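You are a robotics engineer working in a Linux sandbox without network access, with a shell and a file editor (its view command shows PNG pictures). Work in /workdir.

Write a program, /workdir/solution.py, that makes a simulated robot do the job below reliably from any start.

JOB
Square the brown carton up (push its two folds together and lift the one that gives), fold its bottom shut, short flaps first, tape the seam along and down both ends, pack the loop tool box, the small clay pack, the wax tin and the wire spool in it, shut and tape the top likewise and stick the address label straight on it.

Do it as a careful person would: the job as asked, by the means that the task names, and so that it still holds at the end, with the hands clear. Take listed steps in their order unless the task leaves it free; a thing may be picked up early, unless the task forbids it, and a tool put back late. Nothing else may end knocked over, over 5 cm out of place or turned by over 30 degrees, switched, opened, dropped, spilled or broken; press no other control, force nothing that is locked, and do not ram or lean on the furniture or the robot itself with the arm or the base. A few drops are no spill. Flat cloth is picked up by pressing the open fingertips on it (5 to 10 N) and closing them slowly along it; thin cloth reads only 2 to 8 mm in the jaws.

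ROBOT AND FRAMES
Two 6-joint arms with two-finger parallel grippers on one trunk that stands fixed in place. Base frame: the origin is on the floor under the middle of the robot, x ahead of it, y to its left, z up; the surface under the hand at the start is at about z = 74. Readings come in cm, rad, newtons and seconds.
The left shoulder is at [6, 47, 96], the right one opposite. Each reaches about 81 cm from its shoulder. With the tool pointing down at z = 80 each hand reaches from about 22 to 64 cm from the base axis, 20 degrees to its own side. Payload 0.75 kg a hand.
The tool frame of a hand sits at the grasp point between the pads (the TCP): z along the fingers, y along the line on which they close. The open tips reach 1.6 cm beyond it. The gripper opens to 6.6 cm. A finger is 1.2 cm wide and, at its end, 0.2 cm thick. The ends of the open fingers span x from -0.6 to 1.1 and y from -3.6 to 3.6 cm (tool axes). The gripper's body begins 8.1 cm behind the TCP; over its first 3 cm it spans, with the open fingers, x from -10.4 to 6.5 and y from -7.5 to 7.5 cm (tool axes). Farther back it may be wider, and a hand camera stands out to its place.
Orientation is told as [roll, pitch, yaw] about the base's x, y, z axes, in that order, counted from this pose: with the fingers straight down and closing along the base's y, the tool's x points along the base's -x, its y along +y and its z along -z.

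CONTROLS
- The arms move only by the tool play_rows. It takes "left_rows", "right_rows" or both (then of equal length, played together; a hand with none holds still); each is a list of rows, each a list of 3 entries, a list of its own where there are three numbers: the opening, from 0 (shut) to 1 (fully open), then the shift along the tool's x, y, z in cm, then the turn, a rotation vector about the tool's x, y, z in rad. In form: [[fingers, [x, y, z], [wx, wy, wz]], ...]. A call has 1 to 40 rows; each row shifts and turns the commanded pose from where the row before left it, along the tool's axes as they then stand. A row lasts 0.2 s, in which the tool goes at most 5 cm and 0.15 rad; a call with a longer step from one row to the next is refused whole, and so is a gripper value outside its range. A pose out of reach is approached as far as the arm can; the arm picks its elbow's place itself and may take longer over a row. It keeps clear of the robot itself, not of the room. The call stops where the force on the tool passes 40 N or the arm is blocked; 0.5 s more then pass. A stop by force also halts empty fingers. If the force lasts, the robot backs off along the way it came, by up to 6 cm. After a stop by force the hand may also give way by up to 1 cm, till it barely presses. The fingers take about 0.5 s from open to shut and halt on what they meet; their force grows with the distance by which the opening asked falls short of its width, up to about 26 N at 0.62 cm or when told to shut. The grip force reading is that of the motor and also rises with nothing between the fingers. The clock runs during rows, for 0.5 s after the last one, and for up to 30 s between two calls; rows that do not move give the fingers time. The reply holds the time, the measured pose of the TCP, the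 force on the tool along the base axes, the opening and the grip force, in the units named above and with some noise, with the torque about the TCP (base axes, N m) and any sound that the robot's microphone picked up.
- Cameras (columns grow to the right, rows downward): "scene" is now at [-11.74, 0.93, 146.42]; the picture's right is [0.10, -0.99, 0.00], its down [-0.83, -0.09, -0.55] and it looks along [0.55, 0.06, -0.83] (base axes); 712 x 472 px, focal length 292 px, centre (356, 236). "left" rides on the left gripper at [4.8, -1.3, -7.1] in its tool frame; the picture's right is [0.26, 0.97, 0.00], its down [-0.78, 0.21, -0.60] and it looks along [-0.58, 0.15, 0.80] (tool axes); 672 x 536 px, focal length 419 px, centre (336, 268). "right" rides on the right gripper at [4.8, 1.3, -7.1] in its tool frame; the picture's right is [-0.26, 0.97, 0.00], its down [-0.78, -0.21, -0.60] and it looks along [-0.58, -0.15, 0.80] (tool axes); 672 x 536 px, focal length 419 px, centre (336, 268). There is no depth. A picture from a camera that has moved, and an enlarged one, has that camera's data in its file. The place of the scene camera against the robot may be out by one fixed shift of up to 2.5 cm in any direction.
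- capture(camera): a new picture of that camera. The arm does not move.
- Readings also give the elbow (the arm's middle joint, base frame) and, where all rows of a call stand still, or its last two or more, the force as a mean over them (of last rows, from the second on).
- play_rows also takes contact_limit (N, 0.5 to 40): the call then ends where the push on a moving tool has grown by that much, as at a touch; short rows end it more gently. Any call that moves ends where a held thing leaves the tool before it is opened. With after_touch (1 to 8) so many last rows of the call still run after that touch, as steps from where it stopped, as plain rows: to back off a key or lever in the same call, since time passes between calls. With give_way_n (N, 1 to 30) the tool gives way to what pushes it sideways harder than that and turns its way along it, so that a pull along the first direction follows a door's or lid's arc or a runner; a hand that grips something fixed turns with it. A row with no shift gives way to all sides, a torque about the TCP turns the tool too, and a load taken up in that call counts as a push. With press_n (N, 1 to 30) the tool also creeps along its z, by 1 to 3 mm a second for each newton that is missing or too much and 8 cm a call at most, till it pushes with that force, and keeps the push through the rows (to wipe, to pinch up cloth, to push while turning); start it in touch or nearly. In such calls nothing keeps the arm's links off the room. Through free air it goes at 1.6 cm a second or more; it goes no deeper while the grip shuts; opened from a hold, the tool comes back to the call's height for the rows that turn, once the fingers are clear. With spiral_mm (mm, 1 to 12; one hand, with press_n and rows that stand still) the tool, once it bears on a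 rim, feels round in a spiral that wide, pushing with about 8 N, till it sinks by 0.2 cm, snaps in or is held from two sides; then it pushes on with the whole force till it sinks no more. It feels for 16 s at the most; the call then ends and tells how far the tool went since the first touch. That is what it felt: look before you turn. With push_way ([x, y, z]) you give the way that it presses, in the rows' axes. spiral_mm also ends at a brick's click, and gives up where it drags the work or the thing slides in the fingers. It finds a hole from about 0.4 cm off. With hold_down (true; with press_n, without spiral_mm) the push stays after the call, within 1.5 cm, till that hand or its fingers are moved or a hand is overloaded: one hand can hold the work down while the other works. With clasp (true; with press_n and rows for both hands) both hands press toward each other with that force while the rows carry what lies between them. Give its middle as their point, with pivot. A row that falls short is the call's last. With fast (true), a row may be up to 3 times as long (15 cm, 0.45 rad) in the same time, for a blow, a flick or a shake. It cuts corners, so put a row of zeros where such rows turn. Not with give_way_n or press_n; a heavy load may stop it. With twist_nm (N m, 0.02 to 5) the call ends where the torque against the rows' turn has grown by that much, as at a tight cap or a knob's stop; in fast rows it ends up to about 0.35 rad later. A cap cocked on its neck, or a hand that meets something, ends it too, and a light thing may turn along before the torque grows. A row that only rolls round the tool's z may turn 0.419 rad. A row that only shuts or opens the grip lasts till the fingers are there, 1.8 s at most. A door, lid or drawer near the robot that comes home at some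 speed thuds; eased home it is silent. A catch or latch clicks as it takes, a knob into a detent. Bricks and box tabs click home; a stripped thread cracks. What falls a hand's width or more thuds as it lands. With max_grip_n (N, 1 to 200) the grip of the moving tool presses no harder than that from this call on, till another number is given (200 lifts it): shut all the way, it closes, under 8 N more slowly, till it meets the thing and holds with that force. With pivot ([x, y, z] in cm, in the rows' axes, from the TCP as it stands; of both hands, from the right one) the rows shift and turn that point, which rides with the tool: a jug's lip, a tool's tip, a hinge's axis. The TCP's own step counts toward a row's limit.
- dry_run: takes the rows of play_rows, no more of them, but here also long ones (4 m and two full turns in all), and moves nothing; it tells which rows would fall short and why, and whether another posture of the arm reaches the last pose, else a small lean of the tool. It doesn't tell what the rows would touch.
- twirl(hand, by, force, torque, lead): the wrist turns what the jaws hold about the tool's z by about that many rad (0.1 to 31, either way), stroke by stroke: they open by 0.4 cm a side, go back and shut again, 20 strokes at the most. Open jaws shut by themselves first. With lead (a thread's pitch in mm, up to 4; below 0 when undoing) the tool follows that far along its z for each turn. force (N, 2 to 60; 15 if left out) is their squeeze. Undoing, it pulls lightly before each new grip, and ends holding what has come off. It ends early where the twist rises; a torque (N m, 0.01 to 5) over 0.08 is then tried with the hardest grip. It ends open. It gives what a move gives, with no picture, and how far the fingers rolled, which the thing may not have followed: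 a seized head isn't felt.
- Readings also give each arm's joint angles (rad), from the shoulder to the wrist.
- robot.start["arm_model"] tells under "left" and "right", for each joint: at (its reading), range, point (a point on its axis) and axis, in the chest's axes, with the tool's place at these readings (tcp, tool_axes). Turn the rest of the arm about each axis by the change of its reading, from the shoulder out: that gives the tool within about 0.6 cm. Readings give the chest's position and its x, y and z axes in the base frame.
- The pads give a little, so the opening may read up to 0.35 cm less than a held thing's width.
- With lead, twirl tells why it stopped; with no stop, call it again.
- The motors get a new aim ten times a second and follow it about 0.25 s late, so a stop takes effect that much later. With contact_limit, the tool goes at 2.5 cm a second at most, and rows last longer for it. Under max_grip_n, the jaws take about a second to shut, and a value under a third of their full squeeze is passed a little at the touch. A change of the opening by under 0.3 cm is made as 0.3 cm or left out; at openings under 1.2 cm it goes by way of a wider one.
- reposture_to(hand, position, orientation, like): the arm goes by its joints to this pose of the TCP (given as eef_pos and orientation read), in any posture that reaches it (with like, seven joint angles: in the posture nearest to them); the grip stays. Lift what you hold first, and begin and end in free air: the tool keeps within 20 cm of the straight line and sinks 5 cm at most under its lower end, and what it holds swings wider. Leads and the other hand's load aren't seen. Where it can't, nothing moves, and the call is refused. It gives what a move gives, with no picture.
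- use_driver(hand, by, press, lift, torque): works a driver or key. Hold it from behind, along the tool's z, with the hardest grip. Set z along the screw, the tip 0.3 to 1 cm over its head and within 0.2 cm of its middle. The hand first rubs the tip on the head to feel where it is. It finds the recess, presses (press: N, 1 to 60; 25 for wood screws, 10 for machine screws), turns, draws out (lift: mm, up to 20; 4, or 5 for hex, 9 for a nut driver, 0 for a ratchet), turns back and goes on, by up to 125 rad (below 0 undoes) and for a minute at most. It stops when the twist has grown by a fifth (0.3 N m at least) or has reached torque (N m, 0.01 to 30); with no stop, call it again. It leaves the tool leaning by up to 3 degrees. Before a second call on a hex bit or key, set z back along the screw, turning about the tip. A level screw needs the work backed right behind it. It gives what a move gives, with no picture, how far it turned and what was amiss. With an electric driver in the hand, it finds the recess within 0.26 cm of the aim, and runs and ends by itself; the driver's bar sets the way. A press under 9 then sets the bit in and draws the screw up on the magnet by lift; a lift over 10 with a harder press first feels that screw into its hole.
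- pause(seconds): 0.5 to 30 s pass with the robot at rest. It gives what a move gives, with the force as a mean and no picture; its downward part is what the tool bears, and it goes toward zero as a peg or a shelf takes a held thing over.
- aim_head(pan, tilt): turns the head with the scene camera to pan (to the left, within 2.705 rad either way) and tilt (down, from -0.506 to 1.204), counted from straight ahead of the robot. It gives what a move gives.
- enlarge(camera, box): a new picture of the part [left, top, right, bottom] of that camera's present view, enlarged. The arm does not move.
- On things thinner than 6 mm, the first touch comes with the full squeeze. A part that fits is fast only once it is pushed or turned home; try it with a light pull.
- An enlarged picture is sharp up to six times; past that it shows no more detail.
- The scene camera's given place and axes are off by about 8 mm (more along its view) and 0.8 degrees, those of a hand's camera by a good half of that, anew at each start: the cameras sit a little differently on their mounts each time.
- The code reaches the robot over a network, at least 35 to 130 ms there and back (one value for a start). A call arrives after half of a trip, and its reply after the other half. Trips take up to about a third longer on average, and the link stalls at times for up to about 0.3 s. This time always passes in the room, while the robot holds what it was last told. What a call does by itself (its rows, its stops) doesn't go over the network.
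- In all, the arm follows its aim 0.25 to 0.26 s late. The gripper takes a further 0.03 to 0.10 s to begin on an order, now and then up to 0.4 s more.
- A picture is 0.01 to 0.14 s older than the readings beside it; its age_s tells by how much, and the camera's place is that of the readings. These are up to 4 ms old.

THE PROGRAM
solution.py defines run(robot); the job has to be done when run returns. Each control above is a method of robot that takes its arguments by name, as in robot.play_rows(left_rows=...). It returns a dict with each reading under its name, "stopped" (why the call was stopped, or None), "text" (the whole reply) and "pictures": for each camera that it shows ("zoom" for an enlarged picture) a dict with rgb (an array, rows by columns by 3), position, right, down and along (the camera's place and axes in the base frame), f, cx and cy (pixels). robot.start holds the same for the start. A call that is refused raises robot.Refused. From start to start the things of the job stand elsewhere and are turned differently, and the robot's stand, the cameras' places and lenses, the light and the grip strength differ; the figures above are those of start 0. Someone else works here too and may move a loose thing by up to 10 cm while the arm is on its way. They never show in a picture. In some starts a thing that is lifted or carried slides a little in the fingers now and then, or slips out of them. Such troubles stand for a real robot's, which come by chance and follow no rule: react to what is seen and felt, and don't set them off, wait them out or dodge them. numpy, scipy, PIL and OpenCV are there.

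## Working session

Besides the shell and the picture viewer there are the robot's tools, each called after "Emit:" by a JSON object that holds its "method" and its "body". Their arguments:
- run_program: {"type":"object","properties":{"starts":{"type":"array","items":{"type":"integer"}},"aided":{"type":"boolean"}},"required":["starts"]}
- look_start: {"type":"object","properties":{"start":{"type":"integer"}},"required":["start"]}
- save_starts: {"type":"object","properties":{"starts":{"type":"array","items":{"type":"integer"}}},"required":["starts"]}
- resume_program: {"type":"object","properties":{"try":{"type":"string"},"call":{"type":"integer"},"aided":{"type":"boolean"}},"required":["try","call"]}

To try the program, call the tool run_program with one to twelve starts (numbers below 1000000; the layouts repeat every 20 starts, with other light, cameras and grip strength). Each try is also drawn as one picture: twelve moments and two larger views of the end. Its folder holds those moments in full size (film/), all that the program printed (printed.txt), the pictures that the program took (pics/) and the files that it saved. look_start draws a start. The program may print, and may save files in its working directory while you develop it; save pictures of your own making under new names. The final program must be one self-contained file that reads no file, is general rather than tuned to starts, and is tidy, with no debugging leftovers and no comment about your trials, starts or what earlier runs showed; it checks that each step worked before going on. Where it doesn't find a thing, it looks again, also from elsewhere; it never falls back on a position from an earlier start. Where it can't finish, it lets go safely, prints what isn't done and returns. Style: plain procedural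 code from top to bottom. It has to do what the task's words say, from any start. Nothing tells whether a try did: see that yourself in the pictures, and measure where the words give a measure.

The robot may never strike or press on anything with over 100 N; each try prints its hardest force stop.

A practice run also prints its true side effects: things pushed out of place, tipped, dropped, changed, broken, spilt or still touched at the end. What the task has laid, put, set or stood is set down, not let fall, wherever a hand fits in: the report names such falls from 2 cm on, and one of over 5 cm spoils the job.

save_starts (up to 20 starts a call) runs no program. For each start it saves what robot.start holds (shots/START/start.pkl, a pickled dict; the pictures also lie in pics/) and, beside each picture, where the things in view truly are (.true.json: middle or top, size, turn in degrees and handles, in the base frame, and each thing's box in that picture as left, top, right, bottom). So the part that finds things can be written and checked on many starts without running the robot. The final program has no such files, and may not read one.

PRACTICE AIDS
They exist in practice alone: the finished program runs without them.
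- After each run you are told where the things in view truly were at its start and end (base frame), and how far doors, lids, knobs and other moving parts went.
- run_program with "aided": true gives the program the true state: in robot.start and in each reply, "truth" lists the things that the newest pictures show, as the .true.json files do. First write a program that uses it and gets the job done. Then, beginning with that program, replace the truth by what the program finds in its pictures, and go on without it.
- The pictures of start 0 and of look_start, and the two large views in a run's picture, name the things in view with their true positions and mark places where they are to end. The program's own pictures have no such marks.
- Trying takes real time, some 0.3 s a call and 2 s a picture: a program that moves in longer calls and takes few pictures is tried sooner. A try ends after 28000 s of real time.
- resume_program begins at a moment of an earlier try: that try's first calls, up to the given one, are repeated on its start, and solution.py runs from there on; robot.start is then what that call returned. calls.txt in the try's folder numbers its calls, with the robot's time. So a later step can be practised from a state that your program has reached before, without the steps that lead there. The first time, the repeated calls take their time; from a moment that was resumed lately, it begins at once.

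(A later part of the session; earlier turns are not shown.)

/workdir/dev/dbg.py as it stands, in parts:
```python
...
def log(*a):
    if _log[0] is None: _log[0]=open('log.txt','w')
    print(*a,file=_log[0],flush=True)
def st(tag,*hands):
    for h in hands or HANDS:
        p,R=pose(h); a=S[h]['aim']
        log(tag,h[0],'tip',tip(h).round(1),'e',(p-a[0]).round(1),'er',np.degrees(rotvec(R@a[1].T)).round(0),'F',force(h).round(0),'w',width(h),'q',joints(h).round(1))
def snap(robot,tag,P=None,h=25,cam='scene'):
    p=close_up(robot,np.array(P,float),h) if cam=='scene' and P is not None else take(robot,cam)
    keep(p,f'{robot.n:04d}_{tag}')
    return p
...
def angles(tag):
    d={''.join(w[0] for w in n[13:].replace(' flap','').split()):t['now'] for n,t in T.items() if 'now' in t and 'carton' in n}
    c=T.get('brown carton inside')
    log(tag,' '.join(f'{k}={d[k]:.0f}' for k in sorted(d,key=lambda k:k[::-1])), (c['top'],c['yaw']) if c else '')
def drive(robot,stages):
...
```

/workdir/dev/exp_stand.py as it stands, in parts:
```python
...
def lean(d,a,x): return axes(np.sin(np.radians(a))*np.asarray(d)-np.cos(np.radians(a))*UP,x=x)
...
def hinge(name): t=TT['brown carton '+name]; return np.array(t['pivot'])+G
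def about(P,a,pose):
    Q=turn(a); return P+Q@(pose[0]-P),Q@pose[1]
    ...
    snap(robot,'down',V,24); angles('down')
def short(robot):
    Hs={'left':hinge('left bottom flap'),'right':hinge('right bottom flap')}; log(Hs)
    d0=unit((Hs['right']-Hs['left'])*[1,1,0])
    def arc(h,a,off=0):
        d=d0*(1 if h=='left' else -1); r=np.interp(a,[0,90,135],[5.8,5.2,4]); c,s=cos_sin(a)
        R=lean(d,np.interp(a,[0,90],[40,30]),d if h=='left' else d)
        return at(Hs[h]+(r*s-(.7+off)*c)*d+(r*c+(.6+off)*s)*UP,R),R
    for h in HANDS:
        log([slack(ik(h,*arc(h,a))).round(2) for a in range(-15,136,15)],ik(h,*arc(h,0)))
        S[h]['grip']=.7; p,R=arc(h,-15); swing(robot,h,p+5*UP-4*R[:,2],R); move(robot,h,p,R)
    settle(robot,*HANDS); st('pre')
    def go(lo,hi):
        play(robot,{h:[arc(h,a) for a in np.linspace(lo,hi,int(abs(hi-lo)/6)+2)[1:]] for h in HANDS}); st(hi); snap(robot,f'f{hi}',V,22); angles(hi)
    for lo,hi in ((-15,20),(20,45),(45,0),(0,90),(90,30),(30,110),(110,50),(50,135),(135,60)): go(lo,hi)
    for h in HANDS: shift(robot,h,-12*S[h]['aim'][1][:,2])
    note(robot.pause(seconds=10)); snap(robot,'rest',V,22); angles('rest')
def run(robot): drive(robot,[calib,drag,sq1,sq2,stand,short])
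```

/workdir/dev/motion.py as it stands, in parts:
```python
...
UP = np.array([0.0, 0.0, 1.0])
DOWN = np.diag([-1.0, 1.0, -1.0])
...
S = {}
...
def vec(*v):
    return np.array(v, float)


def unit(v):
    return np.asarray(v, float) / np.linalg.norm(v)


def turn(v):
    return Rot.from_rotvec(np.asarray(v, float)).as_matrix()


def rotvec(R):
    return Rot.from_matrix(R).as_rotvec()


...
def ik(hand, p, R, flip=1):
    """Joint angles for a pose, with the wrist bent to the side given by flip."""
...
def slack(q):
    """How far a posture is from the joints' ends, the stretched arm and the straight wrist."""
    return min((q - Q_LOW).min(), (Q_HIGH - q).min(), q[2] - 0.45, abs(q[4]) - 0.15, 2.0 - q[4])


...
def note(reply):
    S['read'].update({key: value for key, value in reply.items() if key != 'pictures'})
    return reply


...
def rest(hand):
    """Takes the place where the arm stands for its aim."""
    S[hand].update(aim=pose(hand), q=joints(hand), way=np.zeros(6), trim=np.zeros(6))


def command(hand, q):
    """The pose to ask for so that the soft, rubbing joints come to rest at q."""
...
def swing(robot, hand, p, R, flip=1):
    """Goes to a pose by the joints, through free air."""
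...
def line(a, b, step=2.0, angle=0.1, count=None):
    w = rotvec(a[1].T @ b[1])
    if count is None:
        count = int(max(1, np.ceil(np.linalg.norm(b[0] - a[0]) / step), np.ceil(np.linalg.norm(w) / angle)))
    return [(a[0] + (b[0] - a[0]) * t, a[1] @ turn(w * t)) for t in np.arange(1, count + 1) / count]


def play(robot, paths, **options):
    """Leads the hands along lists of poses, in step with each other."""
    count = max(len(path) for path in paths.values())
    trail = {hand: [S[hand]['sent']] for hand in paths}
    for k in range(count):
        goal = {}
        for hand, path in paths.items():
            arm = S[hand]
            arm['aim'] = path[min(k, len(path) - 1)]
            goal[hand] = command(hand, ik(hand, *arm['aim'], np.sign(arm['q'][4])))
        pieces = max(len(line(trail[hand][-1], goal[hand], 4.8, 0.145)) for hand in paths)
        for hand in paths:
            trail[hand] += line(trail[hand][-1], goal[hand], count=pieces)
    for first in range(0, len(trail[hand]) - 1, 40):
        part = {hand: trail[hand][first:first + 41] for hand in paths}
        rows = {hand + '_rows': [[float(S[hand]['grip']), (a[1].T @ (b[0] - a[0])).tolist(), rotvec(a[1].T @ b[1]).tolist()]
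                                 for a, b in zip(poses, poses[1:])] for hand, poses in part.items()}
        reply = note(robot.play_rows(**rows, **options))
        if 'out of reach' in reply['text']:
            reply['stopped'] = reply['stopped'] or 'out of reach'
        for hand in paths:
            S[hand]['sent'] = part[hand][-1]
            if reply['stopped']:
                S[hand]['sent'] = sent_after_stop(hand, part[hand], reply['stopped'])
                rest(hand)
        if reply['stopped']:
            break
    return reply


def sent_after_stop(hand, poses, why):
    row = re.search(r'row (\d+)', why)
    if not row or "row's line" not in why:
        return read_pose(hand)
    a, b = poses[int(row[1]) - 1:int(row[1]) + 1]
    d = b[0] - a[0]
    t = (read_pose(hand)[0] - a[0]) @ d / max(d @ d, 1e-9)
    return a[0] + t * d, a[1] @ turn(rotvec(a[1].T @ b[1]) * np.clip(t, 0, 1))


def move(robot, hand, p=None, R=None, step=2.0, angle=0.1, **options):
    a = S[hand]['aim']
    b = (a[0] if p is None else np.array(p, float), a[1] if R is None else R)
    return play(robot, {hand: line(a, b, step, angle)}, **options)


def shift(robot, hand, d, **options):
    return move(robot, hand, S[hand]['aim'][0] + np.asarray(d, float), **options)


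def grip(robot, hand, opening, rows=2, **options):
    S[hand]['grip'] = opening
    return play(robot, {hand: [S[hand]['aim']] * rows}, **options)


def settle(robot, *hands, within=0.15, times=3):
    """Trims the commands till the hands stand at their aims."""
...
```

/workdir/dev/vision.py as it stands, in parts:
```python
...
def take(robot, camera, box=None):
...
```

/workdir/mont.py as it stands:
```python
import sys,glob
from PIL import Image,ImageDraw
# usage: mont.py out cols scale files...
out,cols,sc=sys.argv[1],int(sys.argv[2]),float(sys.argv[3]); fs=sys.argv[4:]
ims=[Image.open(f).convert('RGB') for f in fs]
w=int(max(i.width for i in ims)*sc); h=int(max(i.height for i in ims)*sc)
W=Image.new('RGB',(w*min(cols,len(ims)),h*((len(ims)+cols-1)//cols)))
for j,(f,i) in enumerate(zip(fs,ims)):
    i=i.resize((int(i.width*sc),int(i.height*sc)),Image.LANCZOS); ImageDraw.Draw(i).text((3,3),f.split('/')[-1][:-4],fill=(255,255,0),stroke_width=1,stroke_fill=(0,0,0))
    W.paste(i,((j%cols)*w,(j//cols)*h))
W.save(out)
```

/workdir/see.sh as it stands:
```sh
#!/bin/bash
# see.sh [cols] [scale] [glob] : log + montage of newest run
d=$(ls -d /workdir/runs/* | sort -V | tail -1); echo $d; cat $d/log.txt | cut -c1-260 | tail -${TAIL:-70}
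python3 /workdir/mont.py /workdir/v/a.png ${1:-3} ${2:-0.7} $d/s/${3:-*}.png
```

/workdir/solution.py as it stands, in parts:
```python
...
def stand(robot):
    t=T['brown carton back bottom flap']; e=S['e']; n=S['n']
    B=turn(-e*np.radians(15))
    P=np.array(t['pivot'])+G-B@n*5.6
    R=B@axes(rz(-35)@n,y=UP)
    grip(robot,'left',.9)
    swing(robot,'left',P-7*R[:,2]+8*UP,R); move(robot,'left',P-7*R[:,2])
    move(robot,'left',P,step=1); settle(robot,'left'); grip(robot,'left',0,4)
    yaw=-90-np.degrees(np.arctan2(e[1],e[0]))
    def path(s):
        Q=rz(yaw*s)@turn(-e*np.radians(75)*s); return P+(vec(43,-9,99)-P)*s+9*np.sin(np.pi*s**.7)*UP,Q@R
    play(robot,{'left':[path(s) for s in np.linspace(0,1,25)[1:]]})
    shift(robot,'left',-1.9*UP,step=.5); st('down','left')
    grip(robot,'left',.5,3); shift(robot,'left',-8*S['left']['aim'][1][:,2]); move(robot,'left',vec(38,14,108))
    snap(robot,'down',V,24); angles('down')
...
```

```bash
cd /workdir && ./see.sh 4 0.6
```

```text
/workdir/runs/031_start6
on r tip [ 38.8 -14.9  89.4] e [0.2 0.  0.6] er [-0. -0. -0.] F [-2. -2. 16.] w 5.0 q [ 0.7  0.4  1.6  0.1  1.1 -1. ]
on bb=0 fb=1 lb=0 rb=0 bt=0 lt=0 rt=0 bw=105 lw=75 rw=75 
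90 r tip [ 38.2 -10.9  89.9] e [0.2 0.1 0.6] er [ 0. -0.  0.] F [-6. -4.  4.] w 5.02 q [ 0.8  0.4  1.5  0.1  1.2 -1. ]
90 bb=0 fb=1 lb=0 rb=0 bt=0 lt=0 rt=0 bw=89 lw=91 rw=91 
110 r tip [37.4 -5.9 89.1] e [0.2 0.1 0.5] er [ 0. -1. -0.] F [-5. -6.  2.] w 5.0 q [ 0.9  0.5  1.3  0.1  1.2 -0.9]
110 bb=0 fb=1 lb=0 rb=0 bt=0 lt=0 rt=0 bw=70 lw=110 rw=110 
130 r tip [36.7 -1.5 86.3] e [ 0.1 -0.   0.2] er [-0. -0. -0.] F [-5. -9.  0.] w 5.0 q [ 0.9  0.7  1.1  0.1  1.2 -0.8]
130 bb=0 fb=1 rb=0 bt=0 lt=0 rt=0 bw=50 lw=130 rw=130 ([31.8, -4.8, 81.9], -81.0)
147 r tip [37.1  1.4 85.7] e [ 1.  -0.1  2.8] er [ 2. -2. -0.] F [ -6. -16.  19.] w 5.05 q [ 1.   0.8  1.   0.1  1.2 -0.8]
147 bb=0 fb=1 rb=0 bt=0 lt=0 rt=0 bw=45 lw=135 rw=135 ([32.4, -3.5, 81.8], -81.0)
120 r tip [36.8 -3.4 87.6] e [-0.1  0.2 -0.2] er [-0.  0.  0.] F [6. 8. 1.] w 5.0 q [ 0.9  0.6  1.2  0.1  1.2 -0.8]
120 bb=0 fb=1 lb=0 rb=0 bt=0 lt=0 rt=0 bw=58 lw=122 rw=122 
92 r tip [ 37.9 -10.3  89.8] e [-0.   0.2  0.1] er [-0.  0.  0.] F [5. 6. 2.] w 5.0 q [ 0.8  0.5  1.4  0.1  1.2 -1. ]
92 bb=0 fb=1 lb=0 rb=0 bt=0 lt=0 rt=0 bw=86 lw=94 rw=94 
rest bb=0 lb=0 bt=0 lt=0 bw=94 lw=86 
== done sq3 call 133 t 170.1
down l tip [42.8 -9.7 96.2] e [-0.2 -0.   0.6] er [-0.  0.  0.] F [ 0. -1. -2.] w 0.24 q [ 0.9  1.1  0.2  0.4  1.4 -0.7]
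down bb=-1 fb=1 lb=0 rb=0 lt=0 bw=96 lw=84 ([34.9, -8.1, 90.6], -93.0)
== done stand call 147 t 195.6
{'left': array([36.4,  2.6, 90.8]), 'right': array([ 35.4, -19.7,  90.8])}
[np.float64(0.71), np.float64(0.71), np.float64(0.73), np.float64(0.74), np.float64(0.75), np.float64(0.75), np.float64(0.71), np.float64(0.68), np.float64(0.68), np.float64(0.68), np.float64(0.67)] [0.76 0.3  1.61 0.69 0.86 1.93]
[np.float64(0.8), np.float64(0.78), np.float64(0.76), np.float64(0.74), np.float64(0.71), np.float64(0.69), np.float64(0.66), np.float64(0.64), np.float64(0.61), np.float64(0.58), np.float64(0.57)] [ 0.41 -0.05  2.08  0.8   0.93  1.59]
pre l tip [36.4  4.7 96.2] e [-0.1 -0.1 -0.1] er [-0.  0. -0.] F [ 1. -2. -1.] w 4.64 q [0.7 0.3 1.7 0.7 0.9 1.9]
pre r tip [ 35.3 -21.9  96.3] e [0.  0.  0.1] er [0. 0. 0.] F [ 1. -1.  3.] w 4.61 q [ 0.4 -0.1  2.1  0.8  1.   1.5]
20 l tip [36.5  1.5 96.7] e [0.1 0.2 0.4] er [-0. -0. -0.] F [-6.  7. -1.] w 4.62 q [0.8 0.3 1.5 0.6 0.9 2. ]
20 r tip [ 35.6 -18.5  96.5] e [ 0.1 -0.1  0.1] er [ 0. -0. -0.] F [-5. -4.  0.] w 4.59 q [ 0.5 -0.   2.   0.7  0.9  1.7]
20 bb=-1 fb=-2 lb=6 rb=7 lt=0 rt=0 bw=119 lw=61 rw=61 ([34.5, -5.1, 90.6], -65.0)
45 l tip [36.2 -0.7 95.5] e [-0.   0.1  0.4] er [-0. -0. -0.] F [-4.  6. -1.] w 4.64 q [0.9 0.4 1.4 0.5 0.9 2.1]
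45 r tip [ 35.7 -16.5  95.2] e [ 0.1 -0.2  0. ] er [-0.  0.  0.] F [-4. -4.  0.] w 4.61 q [0.6 0.  2.  0.7 0.9 1.8]
45 bb=-1 fb=-2 lb=2 rb=3 lt=0 rt=0 bw=136 lw=44 rw=44 ([31.4, -3.7, 90.6], -36.0)
0 l tip [36.3  3.3 96.3] e [-0.1  0.  -0.3] er [ 0. -0. -0.] F [ 6. -5.  0.] w 4.64 q [0.8 0.3 1.6 0.7 0.9 1.9]
0 r tip [ 35.3 -20.3  96.4] e [-0.   0.1 -0.2] er [-0.  0.  0.] F [ 5.  4. -1.] w 4.61 q [ 0.4 -0.   2.1  0.8  0.9  1.6]
0 bb=-1 fb=-2 lb=1 rb=2 bt=0 lt=0 bw=115 lw=65 rw=65 ([32.7, -4.4, 90.9], -41.0)
90 l tip [36.3 -2.7 93.2] e [ 0.1 -0.1  1.8] er [-2. -1.  0.] F [-3.  8. 10.] w 4.66 q [0.9 0.5 1.3 0.4 0.9 2.2]
90 r tip [ 36.2 -14.3  93.1] e [0.5 0.2 1.6] er [ 2. -2. -0.] F [-4. -6. 14.] w 4.61 q [0.6 0.1 1.9 0.6 0.8 1.9]
90 bb=-2 fb=-3 lb=5 rb=4 bt=-1 ft=-3 bw=147 lw=33 rw=33 ([31.3, -2.9, 90.6], -26.0)
30 l tip [36.2  0.4 95.6] e [-0.1  0.  -0.3] er [ 0.  0. -0.] F [ 5. -7. -0.] w 4.64 q [0.8 0.4 1.5 0.6 0.9 2.1]
30 r tip [ 35.5 -17.3  95.7] e [ 0.   0.2 -0.2] er [-0.  1. -0.] F [ 6.  3. -1.] w 4.61 q [0.5 0.  2.  0.7 0.9 1.7]
30 bb=-2 fb=-2 lb=1 rb=2 bt=-0 ft=0 bw=125 lw=55 rw=55 ([32.1, -5.2, 93.4], -34.0)
110 l tip [36.2 -2.4 91.3] e [-0.  -0.4  1.5] er [-2. -0.  0.] F [ 0. -1. 16.] w 4.69 q [0.9 0.5 1.4 0.5 0.9 2.2]
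110 r tip [ 36.1 -14.6  91.2] e [0.5 0.5 1.4] er [ 2. -2. -0.] F [ 1.  0. 19.] w 4.56 q [0.6 0.1 2.  0.6 0.7 1.8]
110 bb=-1 fb=-1 lb=2 rb=2 bt=-0 ft=-2 bw=147 lw=33 rw=33 ([31.1, -2.8, 90.6], -27.0)
50 l tip [36.2 -1.1 94.6] e [-0.   0.  -0.2] er [ 0. -0. -0.] F [ 5. -6.  0.] w 4.66 q [0.9 0.4 1.4 0.5 0.9 2.1]
50 r tip [ 35.5 -15.9  94.5] e [-0.1  0.1 -0.3] er [-0.  0. -0.] F [ 7.  4. -1.] w 4.61 q [0.6 0.1 2.  0.7 0.9 1.8]
50 bb=-1 fb=-1 lb=1 rb=2 bt=-0 ft=0 bw=137 lw=43 rw=43 ([31.5, -3.8, 93.9], -31.0)
135 l tip [36.3 -1.  90.3] e [ 0.  -0.3  1.9] er [-2. -1.  0.] F [ 1. -2.  2.] w 4.64 q [0.9 0.5 1.4 0.5 0.8 2.1]
135 r tip [ 36.5 -15.2  91.1] e [0.8 1.1 2.7] er [ 3. -3.  0.] F [ 2.  1. 29.] w 4.57 q [0.6 0.1 2.  0.7 0.7 1.7]
135 bb=-1 fb=-1 lb=1 rb=1 bt=2 lt=0 bw=146 lw=34 rw=34 ([31.5, -3.4, 91.3], -27.0)
60 l tip [36.2 -1.6 93.8] e [ 0.1  0.1 -0.2] er [ 0.  0. -0.] F [ 6. -7. -1.] w 4.64 q [0.9 0.5 1.4 0.5 0.9 2.2]
60 r tip [ 35.5 -15.3  93.6] e [-0.1  0.1 -0.4] er [-0.  0.  0.] F [ 6.  3. -1.] w 4.61 q [0.6 0.1 2.  0.6 0.8 1.8]
60 bb=-1 fb=-1 lb=1 rb=1 ft=-1 rt=-0 bw=140 lw=40 rw=40 ([30.1, -4.4, 90.6], -23.0)
rest bb=-1 fb=-1 lb=1 rb=1 ft=0 rt=-0 bw=118 lw=62 rw=62 ([32.6, -12.8, 90.6], -34.0)
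== done short call 174 t 247.2
```

View /workdir/v/a.png

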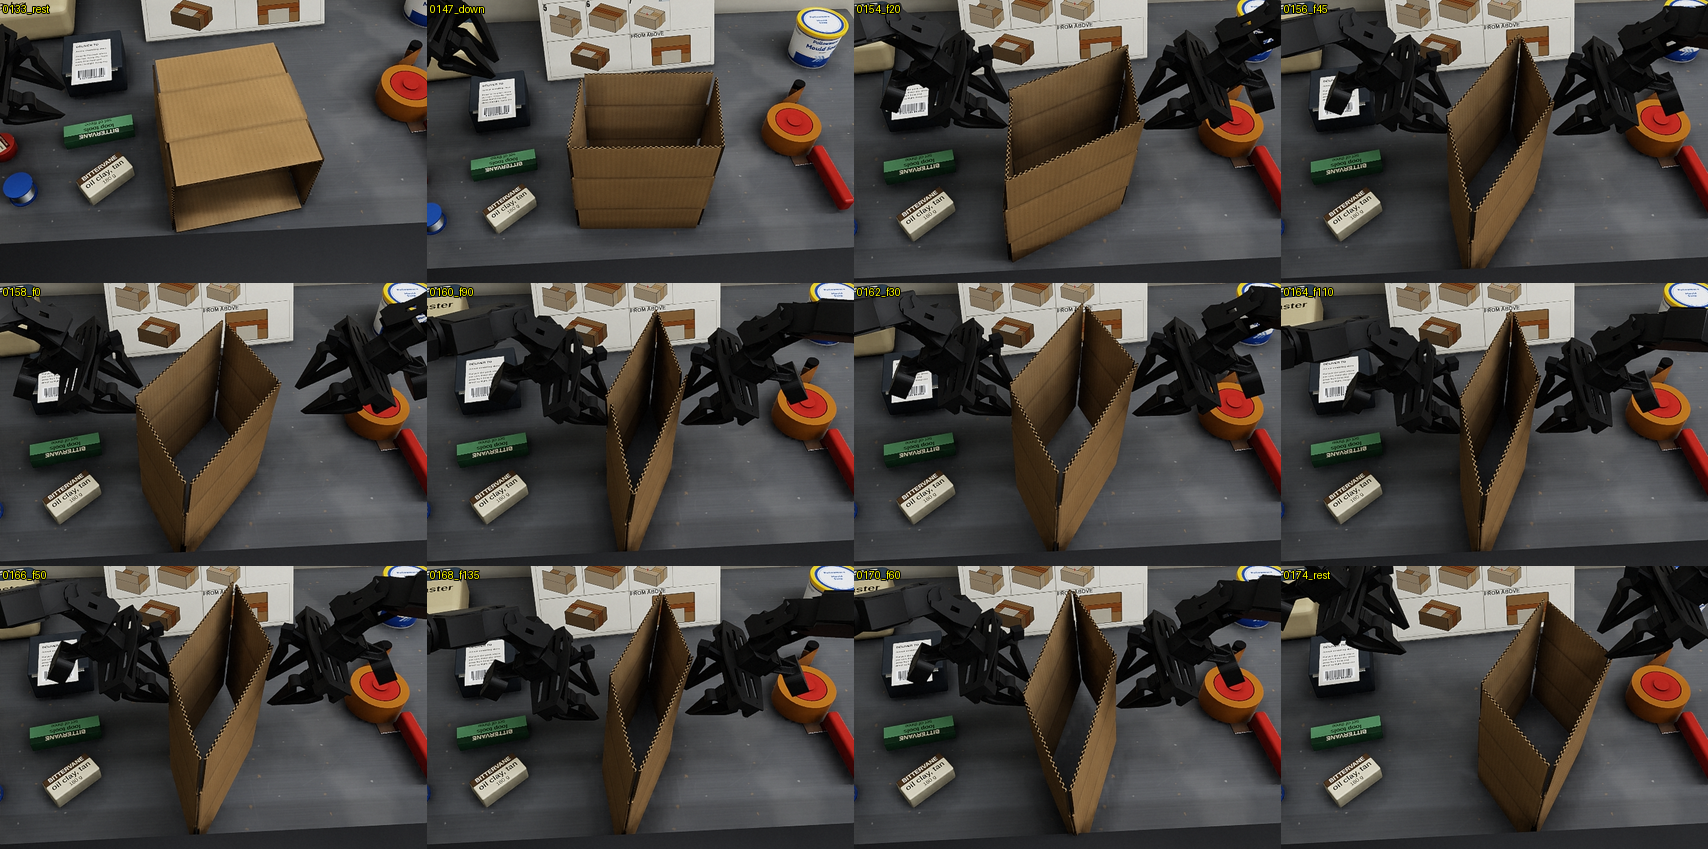

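```bash
cd /workdir
cp solution.py dev/exp_stand.py; python3 - <<'EOF'
s=open('/workdir/solution.py').read()
s=s[:s.index('def short')]+'''def short(robot):
    swing(robot,'left',PARK['left'],DOWN)
    Hh=hinge('left bottom flap'); ax=np.array(TT['brown carton left bottom flap']['axis']); log(Hh,ax)
    d=np.cross(ax,UP); u=ax*np.sign(ax[0])
    R0=lean(u,25,u)
    def arc(a,r=6.6): return about(Hh,ax*np.radians(a),(Hh+r*UP-.15*d,R0))
    log([slack(ik('right',*arc(a))).round(2) for a in range(0,61,10)],[ik('right',*arc(a)) for a in (0,50)])
    S['right']['grip']=.5; p,R=arc(0); swing(robot,'right',p+vec(-6,0,6),R); move(robot,'right',p,R,step=1); settle(robot,'right'); st('pre','right')
    grip(robot,'right',0,4); snap(robot,'g',V,22); angles('g')
    def go(lo,hi):
        play(robot,{'right':[arc(a) for a in np.linspace(lo,hi,int(abs(hi-lo)/4)+2)[1:]]}); st(hi,'right'); log('   T',S['read']['right_wrist_torque']); snap(robot,f'f{hi}',V,22); angles(hi)
    for lo,hi in ((0,8),(8,16),(16,25),(25,35),(35,48)): go(lo,hi)
    grip(robot,'right',1,4); take(robot,'scene'); angles('open')
    shift(robot,'right',-5*S['right']['aim'][1][:,2]+2*UP); snap(robot,'rest',V,22); angles('rest')
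def run(robot): drive(robot,[calib,drag,sq1,sq2,sq3,stand,short])
'''
open('/workdir/solution.py','w').write(s)
EOF
echo "031_start6 stand" > resume.txt
```

```text
(no output)
```

Emit:
{"method": "resume_program", "body": {"try": "031_start6", "call": 147, "aided": true}}

```text
start 6: the program ran to its end; ended at 219 s after 22 calls; force stops 0; side effects: none; picture: runs/032_start6/film.png
truly, at the start (base frame, cm): brown carton middle [43.0, -10.7, 74.2], turned -80.0 degrees; loop tool box middle [42.2, 18.3, 75.2], turned 100.0 degrees; brown carton inside top [38.9, -11.4, 81.8], turned -80.0 degrees; small clay pack middle [31.9, 14.1, 75.6], turned -54.0 degrees; wax tin middle [39.5, 36.2, 75.3], turned -137.0 degrees; wire spool middle [30.4, 30.6, 75.7], turned 36.0 degrees; address label middle [55.0, 20.1, 81.5], turned -83.0 degrees; brown carton left bottom flap middle [34.3, -8.7, 74.8], turned to 0.0 degrees (shut 90.0, open 0.0); lid middle [41.0, 47.5, 84.6], turned -90.0 degrees; brown carton front bottom flap middle [34.5, -12.2, 74.2], turned to 0.0 degrees (shut 90.0, open 0.0); brown carton left wall middle [42.4, -7.2, 74.8], turned to 2.0 degrees (shut 90.0, open 0.0); brown carton left top flap middle [50.5, -5.8, 74.8], turned to 0.0 degrees (shut 90.0, open 0.0); brown carton front top flap middle [51.5, -9.2, 74.2], turned to 0.0 degrees (shut 90.0, open 0.0); shellac tub middle [41.0, 47.5, 79.4], turned -90.0 degrees; brown carton back bottom flap middle [37.1, -27.0, 75.1], turned to 0.0 degrees (shut 90.0, open 0.0); brown carton back wall middle [45.6, -25.5, 75.1], turned to 178.0 degrees (shut 90.0, open 0.0)
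truly, at the end (base frame, cm): brown carton middle [24.9, -8.7, 86.4], turned -93.0 degrees; loop tool box middle [42.2, 18.4, 75.2], turned 100.0 degrees; brown carton inside top [32.5, -9.1, 90.6], turned -93.0 degrees; small clay pack middle [32.0, 16.1, 75.6], turned -51.0 degrees; wax tin middle [39.5, 36.2, 75.3], turned -137.0 degrees; wire spool middle [30.4, 30.6, 75.7], turned 36.0 degrees; address label middle [55.0, 20.1, 81.5], turned -83.0 degrees; brown carton left bottom flap middle [32.8, -0.1, 94.4], turned to 20.4 degrees (shut 90.0, open 0.0); brown carton front bottom flap middle [24.8, -8.7, 95.0], turned to -1.5 degrees (shut 90.0, open 0.0); brown carton back bottom flap middle [40.1, -11.3, 95.0], turned to -0.7 degrees (shut 90.0, open 0.0); brown carton left wall middle [33.1, 1.2, 86.4], turned to 82.9 degrees (shut 90.0, open 0.0); brown carton back wall middle [40.0, -11.3, 86.4], turned to 97.1 degrees (shut 90.0, open 0.0); brown carton right bottom flap middle [31.8, -21.1, 94.6], turned to 0.0 degrees (shut 90.0, open 0.0); brown carton right wall middle [31.9, -21.1, 86.4], turned to 82.9 degrees (shut 90.0, open 0.0); brown carton left top flap middle [33.1, 1.2, 78.2], turned to 0.4 degrees (shut 90.0, open 0.0); brown carton front top flap middle [24.9, -8.7, 77.8], turned to 1.0 degrees (shut 90.0, open 0.0)
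truly, parts that move: brown carton left bottom flap turns from 90 (shut) to 0 (open) degrees: 0 at the start, -0.6 to 46.3 on the way, 20.4 at the end; brown carton front bottom flap turns from 90 (shut) to 0 (open) degrees: 0 at the start, -3 to 1.1 on the way, -1.5 at the end; brown carton left wall turns from 90 (shut) to 0 (open) degrees: 2 at the start, 2 to 135 on the way, 82.9 at the end; brown carton left top flap turns from 90 (shut) to 0 (open) degrees: 0 at the start, 0 to 0.4 on the way, 0.4 at the end; brown carton front top flap turns from 90 (shut) to 0 (open) degrees: 0 at the start, 0 to 1.4 on the way, 1 at the end; brown carton back bottom flap turns from 90 (shut) to 0 (open) degrees: 0 at the start, -10.3 to 0 on the way, -0.7 at the end; brown carton back wall turns from 90 (shut) to 0 (open) degrees: 178 at the start, 45 to 178 on the way, 97.1 at the end; brown carton back top flap turns from 90 (shut) to 0 (open) degrees: 0 at the start, 0 to 0.2 on the way, 0.2 at the end
```

```bash
cd /workdir && ./see.sh 4 0.6
```

```text
/workdir/runs/032_start6
[36.4  2.6 90.8] [ 0.99 -0.14  0.  ]
[np.float64(0.23), np.float64(0.63), np.float64(0.77), np.float64(0.49), np.float64(0.21), np.float64(-0.03), np.float64(0.12)] [array([ 1.16,  0.8 ,  0.68, -0.42,  1.54, -1.85]), array([ 1.03,  0.24,  1.94, -1.36,  0.12, -0.47])]
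pre r tip [37.1  2.7 95.8] e [-0.2  0.  -0.3] er [-0.  0.  0.] F [5. 9. 2.] w 3.3 q [ 1.2  0.8  0.7 -0.4  1.5 -1.9]
g bb=-1 fb=1 lb=-1 rb=0 bt=0 ft=1 lt=0 bw=96 lw=84 ([34.2, -7.7, 90.6], -92.0)
8 r tip [37.   2.  95.8] e [-0.2  0.1 -0.3] er [-1.  0. -0.] F [ 5. 11.  4.] w 0.24 q [ 1.2  0.6  1.  -0.4  1.3 -1.8]
   T [-0.16, 0.16, -0.08]
8 bb=-1 fb=1 lb=7 rb=0 bt=0 ft=1 lt=0 bw=97 lw=83 ([34.2, -7.7, 90.6], -92.0)
16 r tip [36.9  1.3 95.6] e [-0.2  0.1 -0.3] er [-0.  0.  0.] F [ 4. 10.  3.] w 0.24 q [ 1.1  0.5  1.3 -0.4  1.  -1.7]
   T [-0.21, 0.03, -0.02]
16 bb=-1 fb=1 lb=14 rb=0 bt=0 ft=1 lt=0 bw=96 lw=84 ([34.1, -7.8, 90.6], -92.0)
25 r tip [36.7  0.6 95.4] e [-0.3  0.2 -0.3] er [-1.  0.  0.] F [4. 8. 3.] w 0.24 q [ 1.1  0.4  1.5 -0.4  0.8 -1.6]
   T [-0.28, 0.18, -0.03]
25 bb=-1 fb=0 lb=23 rb=0 bt=0 ft=1 lt=0 bw=96 lw=84 ([34.1, -7.8, 90.6], -92.0)
35 r tip [36.6 -0.3 95. ] e [-0.3  0.1 -0.2] er [-0. -0.  0.] F [4. 7. 2.] w 0.24 q [ 1.1  0.3  1.7 -0.5  0.5 -1.5]
   T [-0.27, -0.02, -0.08]
35 bb=-1 fb=-1 lb=33 rb=0 ft=1 lt=0 bw=96 lw=84 rw=84 ([34.1, -8.0, 90.6], -92.0)
48 r tip [36.5 -1.2 94.4] e [-0.2  0.1 -0.1] er [-0. -0.  0.] F [4. 7. 1.] w 0.24 q [ 1.   0.2  1.9 -1.   0.2 -0.8]
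   T [-0.22, 0.02, -0.16]
48 bb=-1 fb=-3 lb=46 rb=0 ft=1 lt=0 bw=96 lw=84 rw=84 ([34.1, -8.1, 90.6], -92.0)
open bb=-1 fb=-2 lb=20 rb=0 bt=0 ft=1 lt=0 bw=97 lw=83 rw=83 
rest bb=-1 fb=-2 lb=20 rb=0 ft=1 lt=0 bw=97 lw=83 rw=83 ([32.5, -9.1, 90.6], -93.0)
== done short call 169 t 218.4
```

View /workdir/v/a.png

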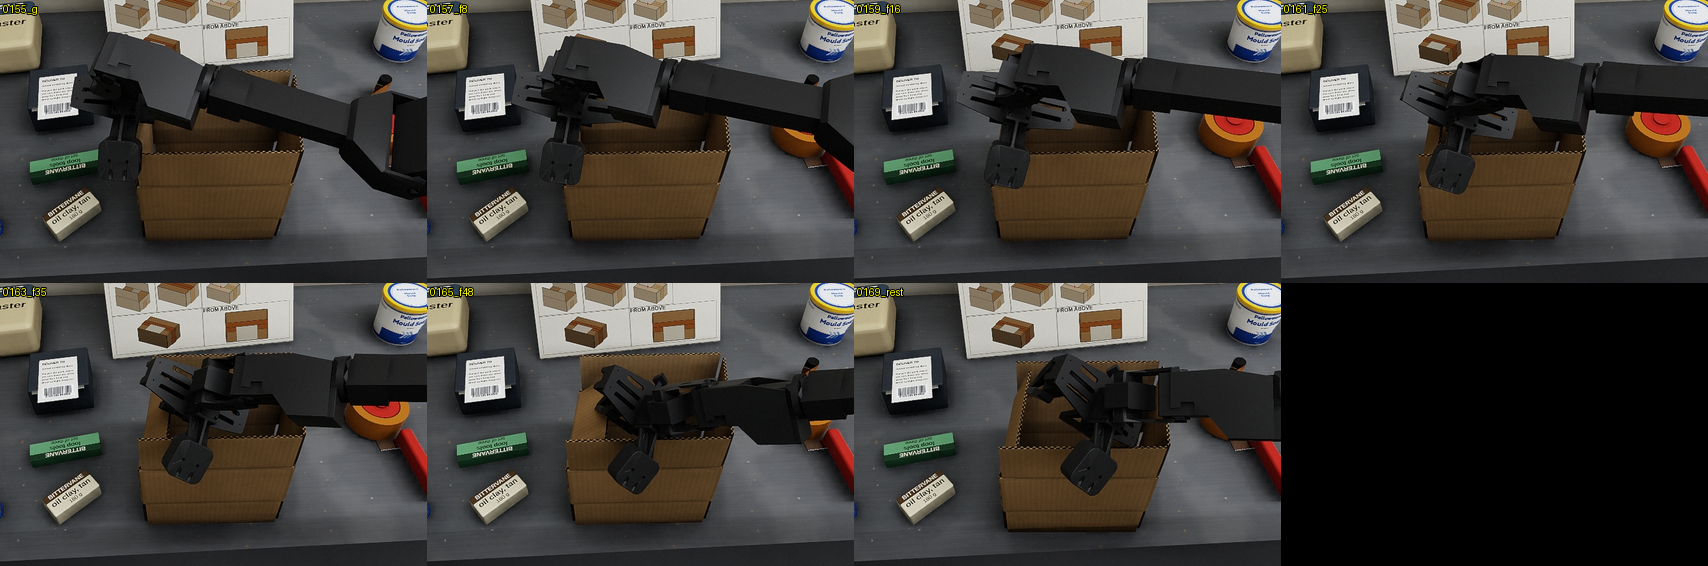

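```bash
cd /workdir
python3 - <<'EOF'
s=open('/workdir/dev/motion.py').read()
old=s[s.index('def play('):s.index('def sent_after_stop')]
new='''def play(robot, paths, **options):
    """Leads the hands along lists of poses, in step with each other; a pose may carry a new opening."""
    count = max(len(path) for path in paths.values())
    trail = {hand: [S[hand]['sent']] for hand in paths}
    for k in range(count):
        goal = {}
        for hand, path in paths.items():
            arm, point = S[hand], path[min(k, len(path) - 1)]
            arm['aim'], arm['grip'] = point[:2], point[2] if len(point) > 2 else arm['grip']
            goal[hand] = command(hand, ik(hand, *arm['aim'], np.sign(arm['q'][4])))
        pieces = max(len(line(trail[hand][-1], goal[hand], 4.8, 0.145)) for hand in paths)
        for hand in paths:
            trail[hand] += [(p, R, float(S[hand]['grip'])) for p, R in line(trail[hand][-1], goal[hand], count=pieces)]
    for first in range(0, len(trail[hand]) - 1, 40):
        part = {hand: trail[hand][first:first + 41] for hand in paths}
        rows = {hand + '_rows': [[b[2], (a[1].T @ (b[0] - a[0])).tolist(), rotvec(a[1].T @ b[1]).tolist()]
                                 for a, b in zip(poses, poses[1:])] for hand, poses in part.items()}
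        reply = note(robot.play_rows(**rows, **options))
        if 'out of reach' in reply['text']:
            reply['stopped'] = reply['stopped'] or 'out of reach'
        for hand in paths:
            S[hand]['sent'] = part[hand][-1][:2]
            if reply['stopped']:
                S[hand]['sent'] = sent_after_stop(hand, part[hand], reply['stopped'])
                rest(hand)
        if reply['stopped']:
            break
    return reply


'''
open('/workdir/dev/motion.py','w').write(s.replace(old,new))
s=open('/workdir/solution.py').read()
s=s.replace("yaw=-90-np","yaw=0-np").replace("vec(43,-9,99)","vec(38,-2.5,99)").replace("move(robot,'left',vec(38,14,108))","move(robot,'left',vec(32,25,108))")
s=s[:s.index('def short')]+'''def fold_short(robot,name):
    Hh=hinge(name); ax=np.array(TT['brown carton '+name]['axis']); ax=unit(ax*[1,1,0])
    d=np.cross(ax,UP); u=ax*np.sign(ax[1]); Hh=Hh+1.5*u
    R0=lean(u,10,-u); side=-np.sign(R0[:,1]@d)
    def arc(a,t,r,w):
        Q=turn(ax*np.radians(a)); R=turn(ax*np.radians(t))@R0
        return Hh+Q@(r*UP-.3*d)-R@vec(.25,side*max(w*3.3,.15),1.56),R,w
    def path(keys,n):
        keys=np.array(keys,float); return [arc(*[np.interp(s,range(len(keys)),c) for c in keys.T]) for s in np.linspace(0,len(keys)-1,n+1)[1:]]
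    p,R,_=arc(0,0,5.2,0); S['right']['grip']=.5
    swing(robot,'right',p+7*UP,R); move(robot,'right',p,R,step=1); settle(robot,'right'); grip(robot,'right',0,4); st('pinch','right')
    K=[(0,0,5.2,0),(46,46,5.2,0),(56,42,5.2,.6),(90,10,5.2,.6),(122,-5,4.2,.6),(85,0,5,.6)]
    for k in range(len(K)-1):
        P=path(K[k:k+2],10); log('slack',min(slack(ik('right',*a[:2])) for a in P))
        play(robot,{'right':P}); st(K[k+1],'right'); snap(robot,f'f{K[k+1][0]}',V,22); angles(K[k+1][0])
    shift(robot,'right',14*UP); take(robot,'scene'); angles('rest')
def short(robot):
    fold_short(robot,'right bottom flap'); swing(robot,'right',PARK['right'],DOWN); snap(robot,'rest',V,22)
    fold_short(robot,'left bottom flap'); swing(robot,'right',PARK['right'],DOWN); snap(robot,'rest',V,22); angles('rest')
def run(robot): drive(robot,[calib,drag,sq1,sq2,sq3,stand,short])
'''
open('/workdir/solution.py','w').write(s)
EOF
echo "031_start6 sq3" > resume.txt
```

```text
(no output)
```

Emit:
{"method": "resume_program", "body": {"try": "031_start6", "call": 133, "aided": true}}

```text
start 6: the program ran to its end; ended at 248 s after 49 calls; force stops 0; side effects: none; picture: runs/033_start6/film.png
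truly, at the start (base frame, cm): brown carton middle [43.0, -10.7, 74.2], turned -80.0 degrees; loop tool box middle [42.2, 18.3, 75.2], turned 100.0 degrees; brown carton inside top [38.9, -11.4, 81.8], turned -80.0 degrees; small clay pack middle [31.9, 14.1, 75.6], turned -54.0 degrees; wax tin middle [39.5, 36.2, 75.3], turned -137.0 degrees; wire spool middle [30.4, 30.6, 75.7], turned 36.0 degrees; address label middle [55.0, 20.1, 81.5], turned -83.0 degrees; brown carton left bottom flap middle [34.3, -8.7, 74.8], turned to 0.0 degrees (shut 90.0, open 0.0); lid middle [41.0, 47.5, 84.6], turned -90.0 degrees; brown carton front bottom flap middle [34.5, -12.2, 74.2], turned to 0.0 degrees (shut 90.0, open 0.0); brown carton left wall middle [42.4, -7.2, 74.8], turned to 2.0 degrees (shut 90.0, open 0.0); brown carton left top flap middle [50.5, -5.8, 74.8], turned to 0.0 degrees (shut 90.0, open 0.0); brown carton front top flap middle [51.5, -9.2, 74.2], turned to 0.0 degrees (shut 90.0, open 0.0); shellac tub middle [41.0, 47.5, 79.4], turned -90.0 degrees; brown carton back bottom flap middle [37.1, -27.0, 75.1], turned to 0.0 degrees (shut 90.0, open 0.0); brown carton back wall middle [45.6, -25.5, 75.1], turned to 178.0 degrees (shut 90.0, open 0.0)
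truly, at the end (base frame, cm): brown carton middle [36.7, -18.4, 86.4], turned 6.0 degrees; loop tool box middle [42.2, 18.4, 75.2], turned 100.0 degrees; brown carton inside top [35.8, -10.8, 90.6], turned 6.0 degrees; small clay pack middle [32.0, 16.1, 75.6], turned -51.0 degrees; wax tin middle [39.5, 36.2, 75.3], turned -137.0 degrees; wire spool middle [30.4, 30.6, 75.7], turned 36.0 degrees; address label middle [55.0, 20.1, 81.5], turned -83.0 degrees; brown carton back bottom flap middle [37.7, -3.0, 95.0], turned to -1.3 degrees (shut 90.0, open 0.0); lid middle [41.0, -67.0, 84.6], turned -90.0 degrees; lid middle [41.0, 47.5, 84.6], turned -90.0 degrees; brown carton back wall middle [37.7, -3.1, 86.4], turned to 100.6 degrees (shut 90.0, open 0.0); clay slip tub middle [41.0, -67.0, 79.4], turned -90.0 degrees; shellac tub middle [41.0, 47.5, 79.4], turned -90.0 degrees; brown carton left bottom flap middle [27.3, -12.0, 94.5], turned to 17.8 degrees (shut 90.0, open 0.0); brown carton right bottom flap middle [47.4, -9.4, 94.5], turned to 14.6 degrees (shut 90.0, open 0.0); label feeder middle [57.6, 20.4, 77.7], turned -83.0 degrees
truly, parts that move: brown carton left bottom flap turns from 90 (shut) to 0 (open) degrees: 0 at the start, -0.4 to 43.3 on the way, 17.8 at the end; brown carton front bottom flap turns from 90 (shut) to 0 (open) degrees: 0 at the start, -2.9 to 1.1 on the way, -1.4 at the end; brown carton left wall turns from 90 (shut) to 0 (open) degrees: 2 at the start, 2 to 135 on the way, 79.4 at the end; brown carton left top flap turns from 90 (shut) to 0 (open) degrees: 0 at the start, 0 to 0.4 on the way, 0.4 at the end; brown carton front top flap turns from 90 (shut) to 0 (open) degrees: 0 at the start, 0 to 1.2 on the way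, 0.3 at the end; brown carton back bottom flap turns from 90 (shut) to 0 (open) degrees: 0 at the start, -7.8 to 0 on the way, -1.3 at the end; brown carton back wall turns from 90 (shut) to 0 (open) degrees: 178 at the start, 45 to 178 on the way, 100.6 at the end; brown carton back top flap turns from 90 (shut) to 0 (open) degrees: 0 at the start, 0 to 1 on the way, 1 at the end
```

```bash
cd /workdir && ./see.sh 4 0.6
```

```text
/workdir/runs/033_start6
down l tip [38.8 -2.4 95.5] e [ 0.1  0.1 -0.2] er [ 0.  0. -0.] F [ 3. -8.  1.] w 0.24 q [ 1.2  0.7  1.  -0.6  1.3  1.3]
down bb=0 lb=0 rb=0 bw=95 ([36.0, -10.2, 90.6], -1.0)
== done stand call 144 t 193.6
pinch r tip [48.8 -8.5 96.5] e [-0.3  0.1  0.5] er [ 0.  0. -0.] F [3. 1. 0.] w 0.24 q [ 0.7  0.8  0.6  0.1  1.6 -0.8]
slack 0.36472563857428647
(46, 46, 5.2, 0) r tip [45.2 -8.4 94.9] e [-0.1 -0.1  0.4] er [ 1.  0. -1.] F [4. 7. 0.] w 0.26 q [ 1.   0.4  1.6 -0.9  0.8  0. ]
46 bb=-1 fb=0 lb=0 rb=44 bt=0 rt=0 bw=95 lw=85 rw=85 ([36.1, -10.3, 90.6], -1.0)
slack 0.6003579864254809
(56, 42, 5.2, 0.6) r tip [43.5 -8.3 93.7] e [ 0.1 -0.2  1. ] er [ 1. -1. -0.] F [5. 5. 2.] w 4.01 q [ 1.   0.3  1.7 -0.8  0.8 -0. ]
56 bb=-1 fb=0 lb=0 rb=32 bt=0 rt=0 bw=96 lw=84 rw=84 ([33.9, -10.2, 90.6], 0.0)
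slack 0.6098534269866374
(90, 10, 5.2, 0.6) r tip [41.8 -7.9 91.7] e [-0.   0.1  1. ] er [ 1. -0. -0.] F [-5. -5. -0.] w 4.0 q [ 0.8  0.5  1.4 -0.   1.1 -0.6]
90 bb=-1 fb=0 lb=0 rb=19 bt=0 ft=1 rt=0 bw=97 rw=83 ([30.8, -10.0, 90.6], 2.0)
slack 0.5670416776416828
(122, -5, 4.2, 0.6) r tip [43.2 -8.  90.1] e [-0.1  0.1  1.1] er [ 1. -0. -0.] F [-8. -5. -1.] w 3.98 q [ 0.7  0.6  1.1  0.2  1.3 -0.8]
122 bb=-1 fb=0 lb=0 rb=17 bt=0 ft=1 rt=0 bw=97 rw=83 ([31.9, -10.2, 91.3], 2.0)
slack 0.5788821784114359
(85, 0, 5, 0.6) r tip [41.9 -8.1 91.9] e [-0.1 -0.1  0.4] er [ 0.  0. -0.] F [8. 7. 1.] w 3.98 q [ 0.8  0.5  1.2  0.1  1.3 -0.7]
85 bb=-1 fb=0 lb=0 rb=15 bt=0 ft=1 rt=0 bw=97 rw=83 ([31.0, -10.8, 90.6], 7.0)
rest bb=-1 fb=0 lb=0 rb=15 bt=0 rt=0 bw=97 lw=83 rw=83 ([30.9, -10.8, 90.6], 7.0)
pinch r tip [ 21.6 -10.2  95.8] e [ 0.   0.  -0.2] er [-0. -0. -0.] F [ 2. -0.  9.] w 0.24 q [ 1.1  0.1  1.8  0.1  1.1 -0.5]
slack 0.29069938156962305
(46, 46, 5.2, 0) r tip [ 25.3 -10.1  94.6] e [-0.1  0.1  0.1] er [ 0. -1.  0.] F [-6. -5.  1.] w 0.26 q [ 0.8  0.5  1.4  0.7  1.7 -0.8]
46 bb=-1 fb=-3 lb=43 rb=15 bt=0 lt=0 bw=97 lw=83 rw=83 ([31.2, -10.8, 90.6], 6.0)
slack 0.2954872402549362
(56, 42, 5.2, 0.6) r tip [ 27.3 -10.1  92.6] e [ 0.   0.2 -0. ] er [-0.  0.  0.] F [-4. -4.  2.] w 4.01 q [ 0.8  0.5  1.4  0.6  1.7 -0.8]
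56 bb=-1 fb=-2 lb=29 rb=15 bt=0 ft=1 lt=0 bw=97 lw=83 ([34.4, -10.9, 90.6], 6.0)
slack 0.3813233895443664
(90, 10, 5.2, 0.6) r tip [ 28.9 -10.3  90.4] e [ 0.  -0.1 -0.3] er [-0.  0.  0.] F [4. 5. 0.] w 4.0 q [ 0.9  0.3  1.6  0.3  1.2 -0.8]
90 bb=-1 fb=-2 lb=19 rb=15 bt=0 ft=1 lt=0 bw=98 lw=82 ([36.2, -10.9, 90.6], 6.0)
slack 0.7427563995645095
(122, -5, 4.2, 0.6) r tip [ 27.7 -10.1  89.5] e [0.3 0.1 0.5] er [ 1. -1. -0.] F [4. 4. 8.] w 3.98 q [ 1.   0.2  1.8  0.   0.9 -0.5]
122 bb=-1 fb=-2 lb=23 rb=15 bt=1 ft=0 lt=0 bw=101 lw=79 ([34.5, -10.6, 91.4], 7.0)
slack 0.7562627519979652
(85, 0, 5, 0.6) r tip [ 28.8 -10.1  91.2] e [ 0.2  0.1 -0.3] er [-0. -0. -0.] F [-6. -4. -2.] w 3.98 q [ 1.   0.2  1.7  0.1  1.  -0.6]
85 bb=-1 fb=-1 lb=18 rb=15 bt=1 ft=0 lt=0 bw=101 lw=79 ([35.8, -10.8, 90.6], 6.0)
rest bb=-1 fb=-1 lb=18 rb=15 ft=0 lt=0 bw=101 lw=79 rw=79 ([35.8, -10.8, 90.6], 6.0)
rest bb=-1 lb=18 rb=15 bw=101 ([35.8, -10.8, 90.6], 6.0)
== done short call 182 t 247.4
```

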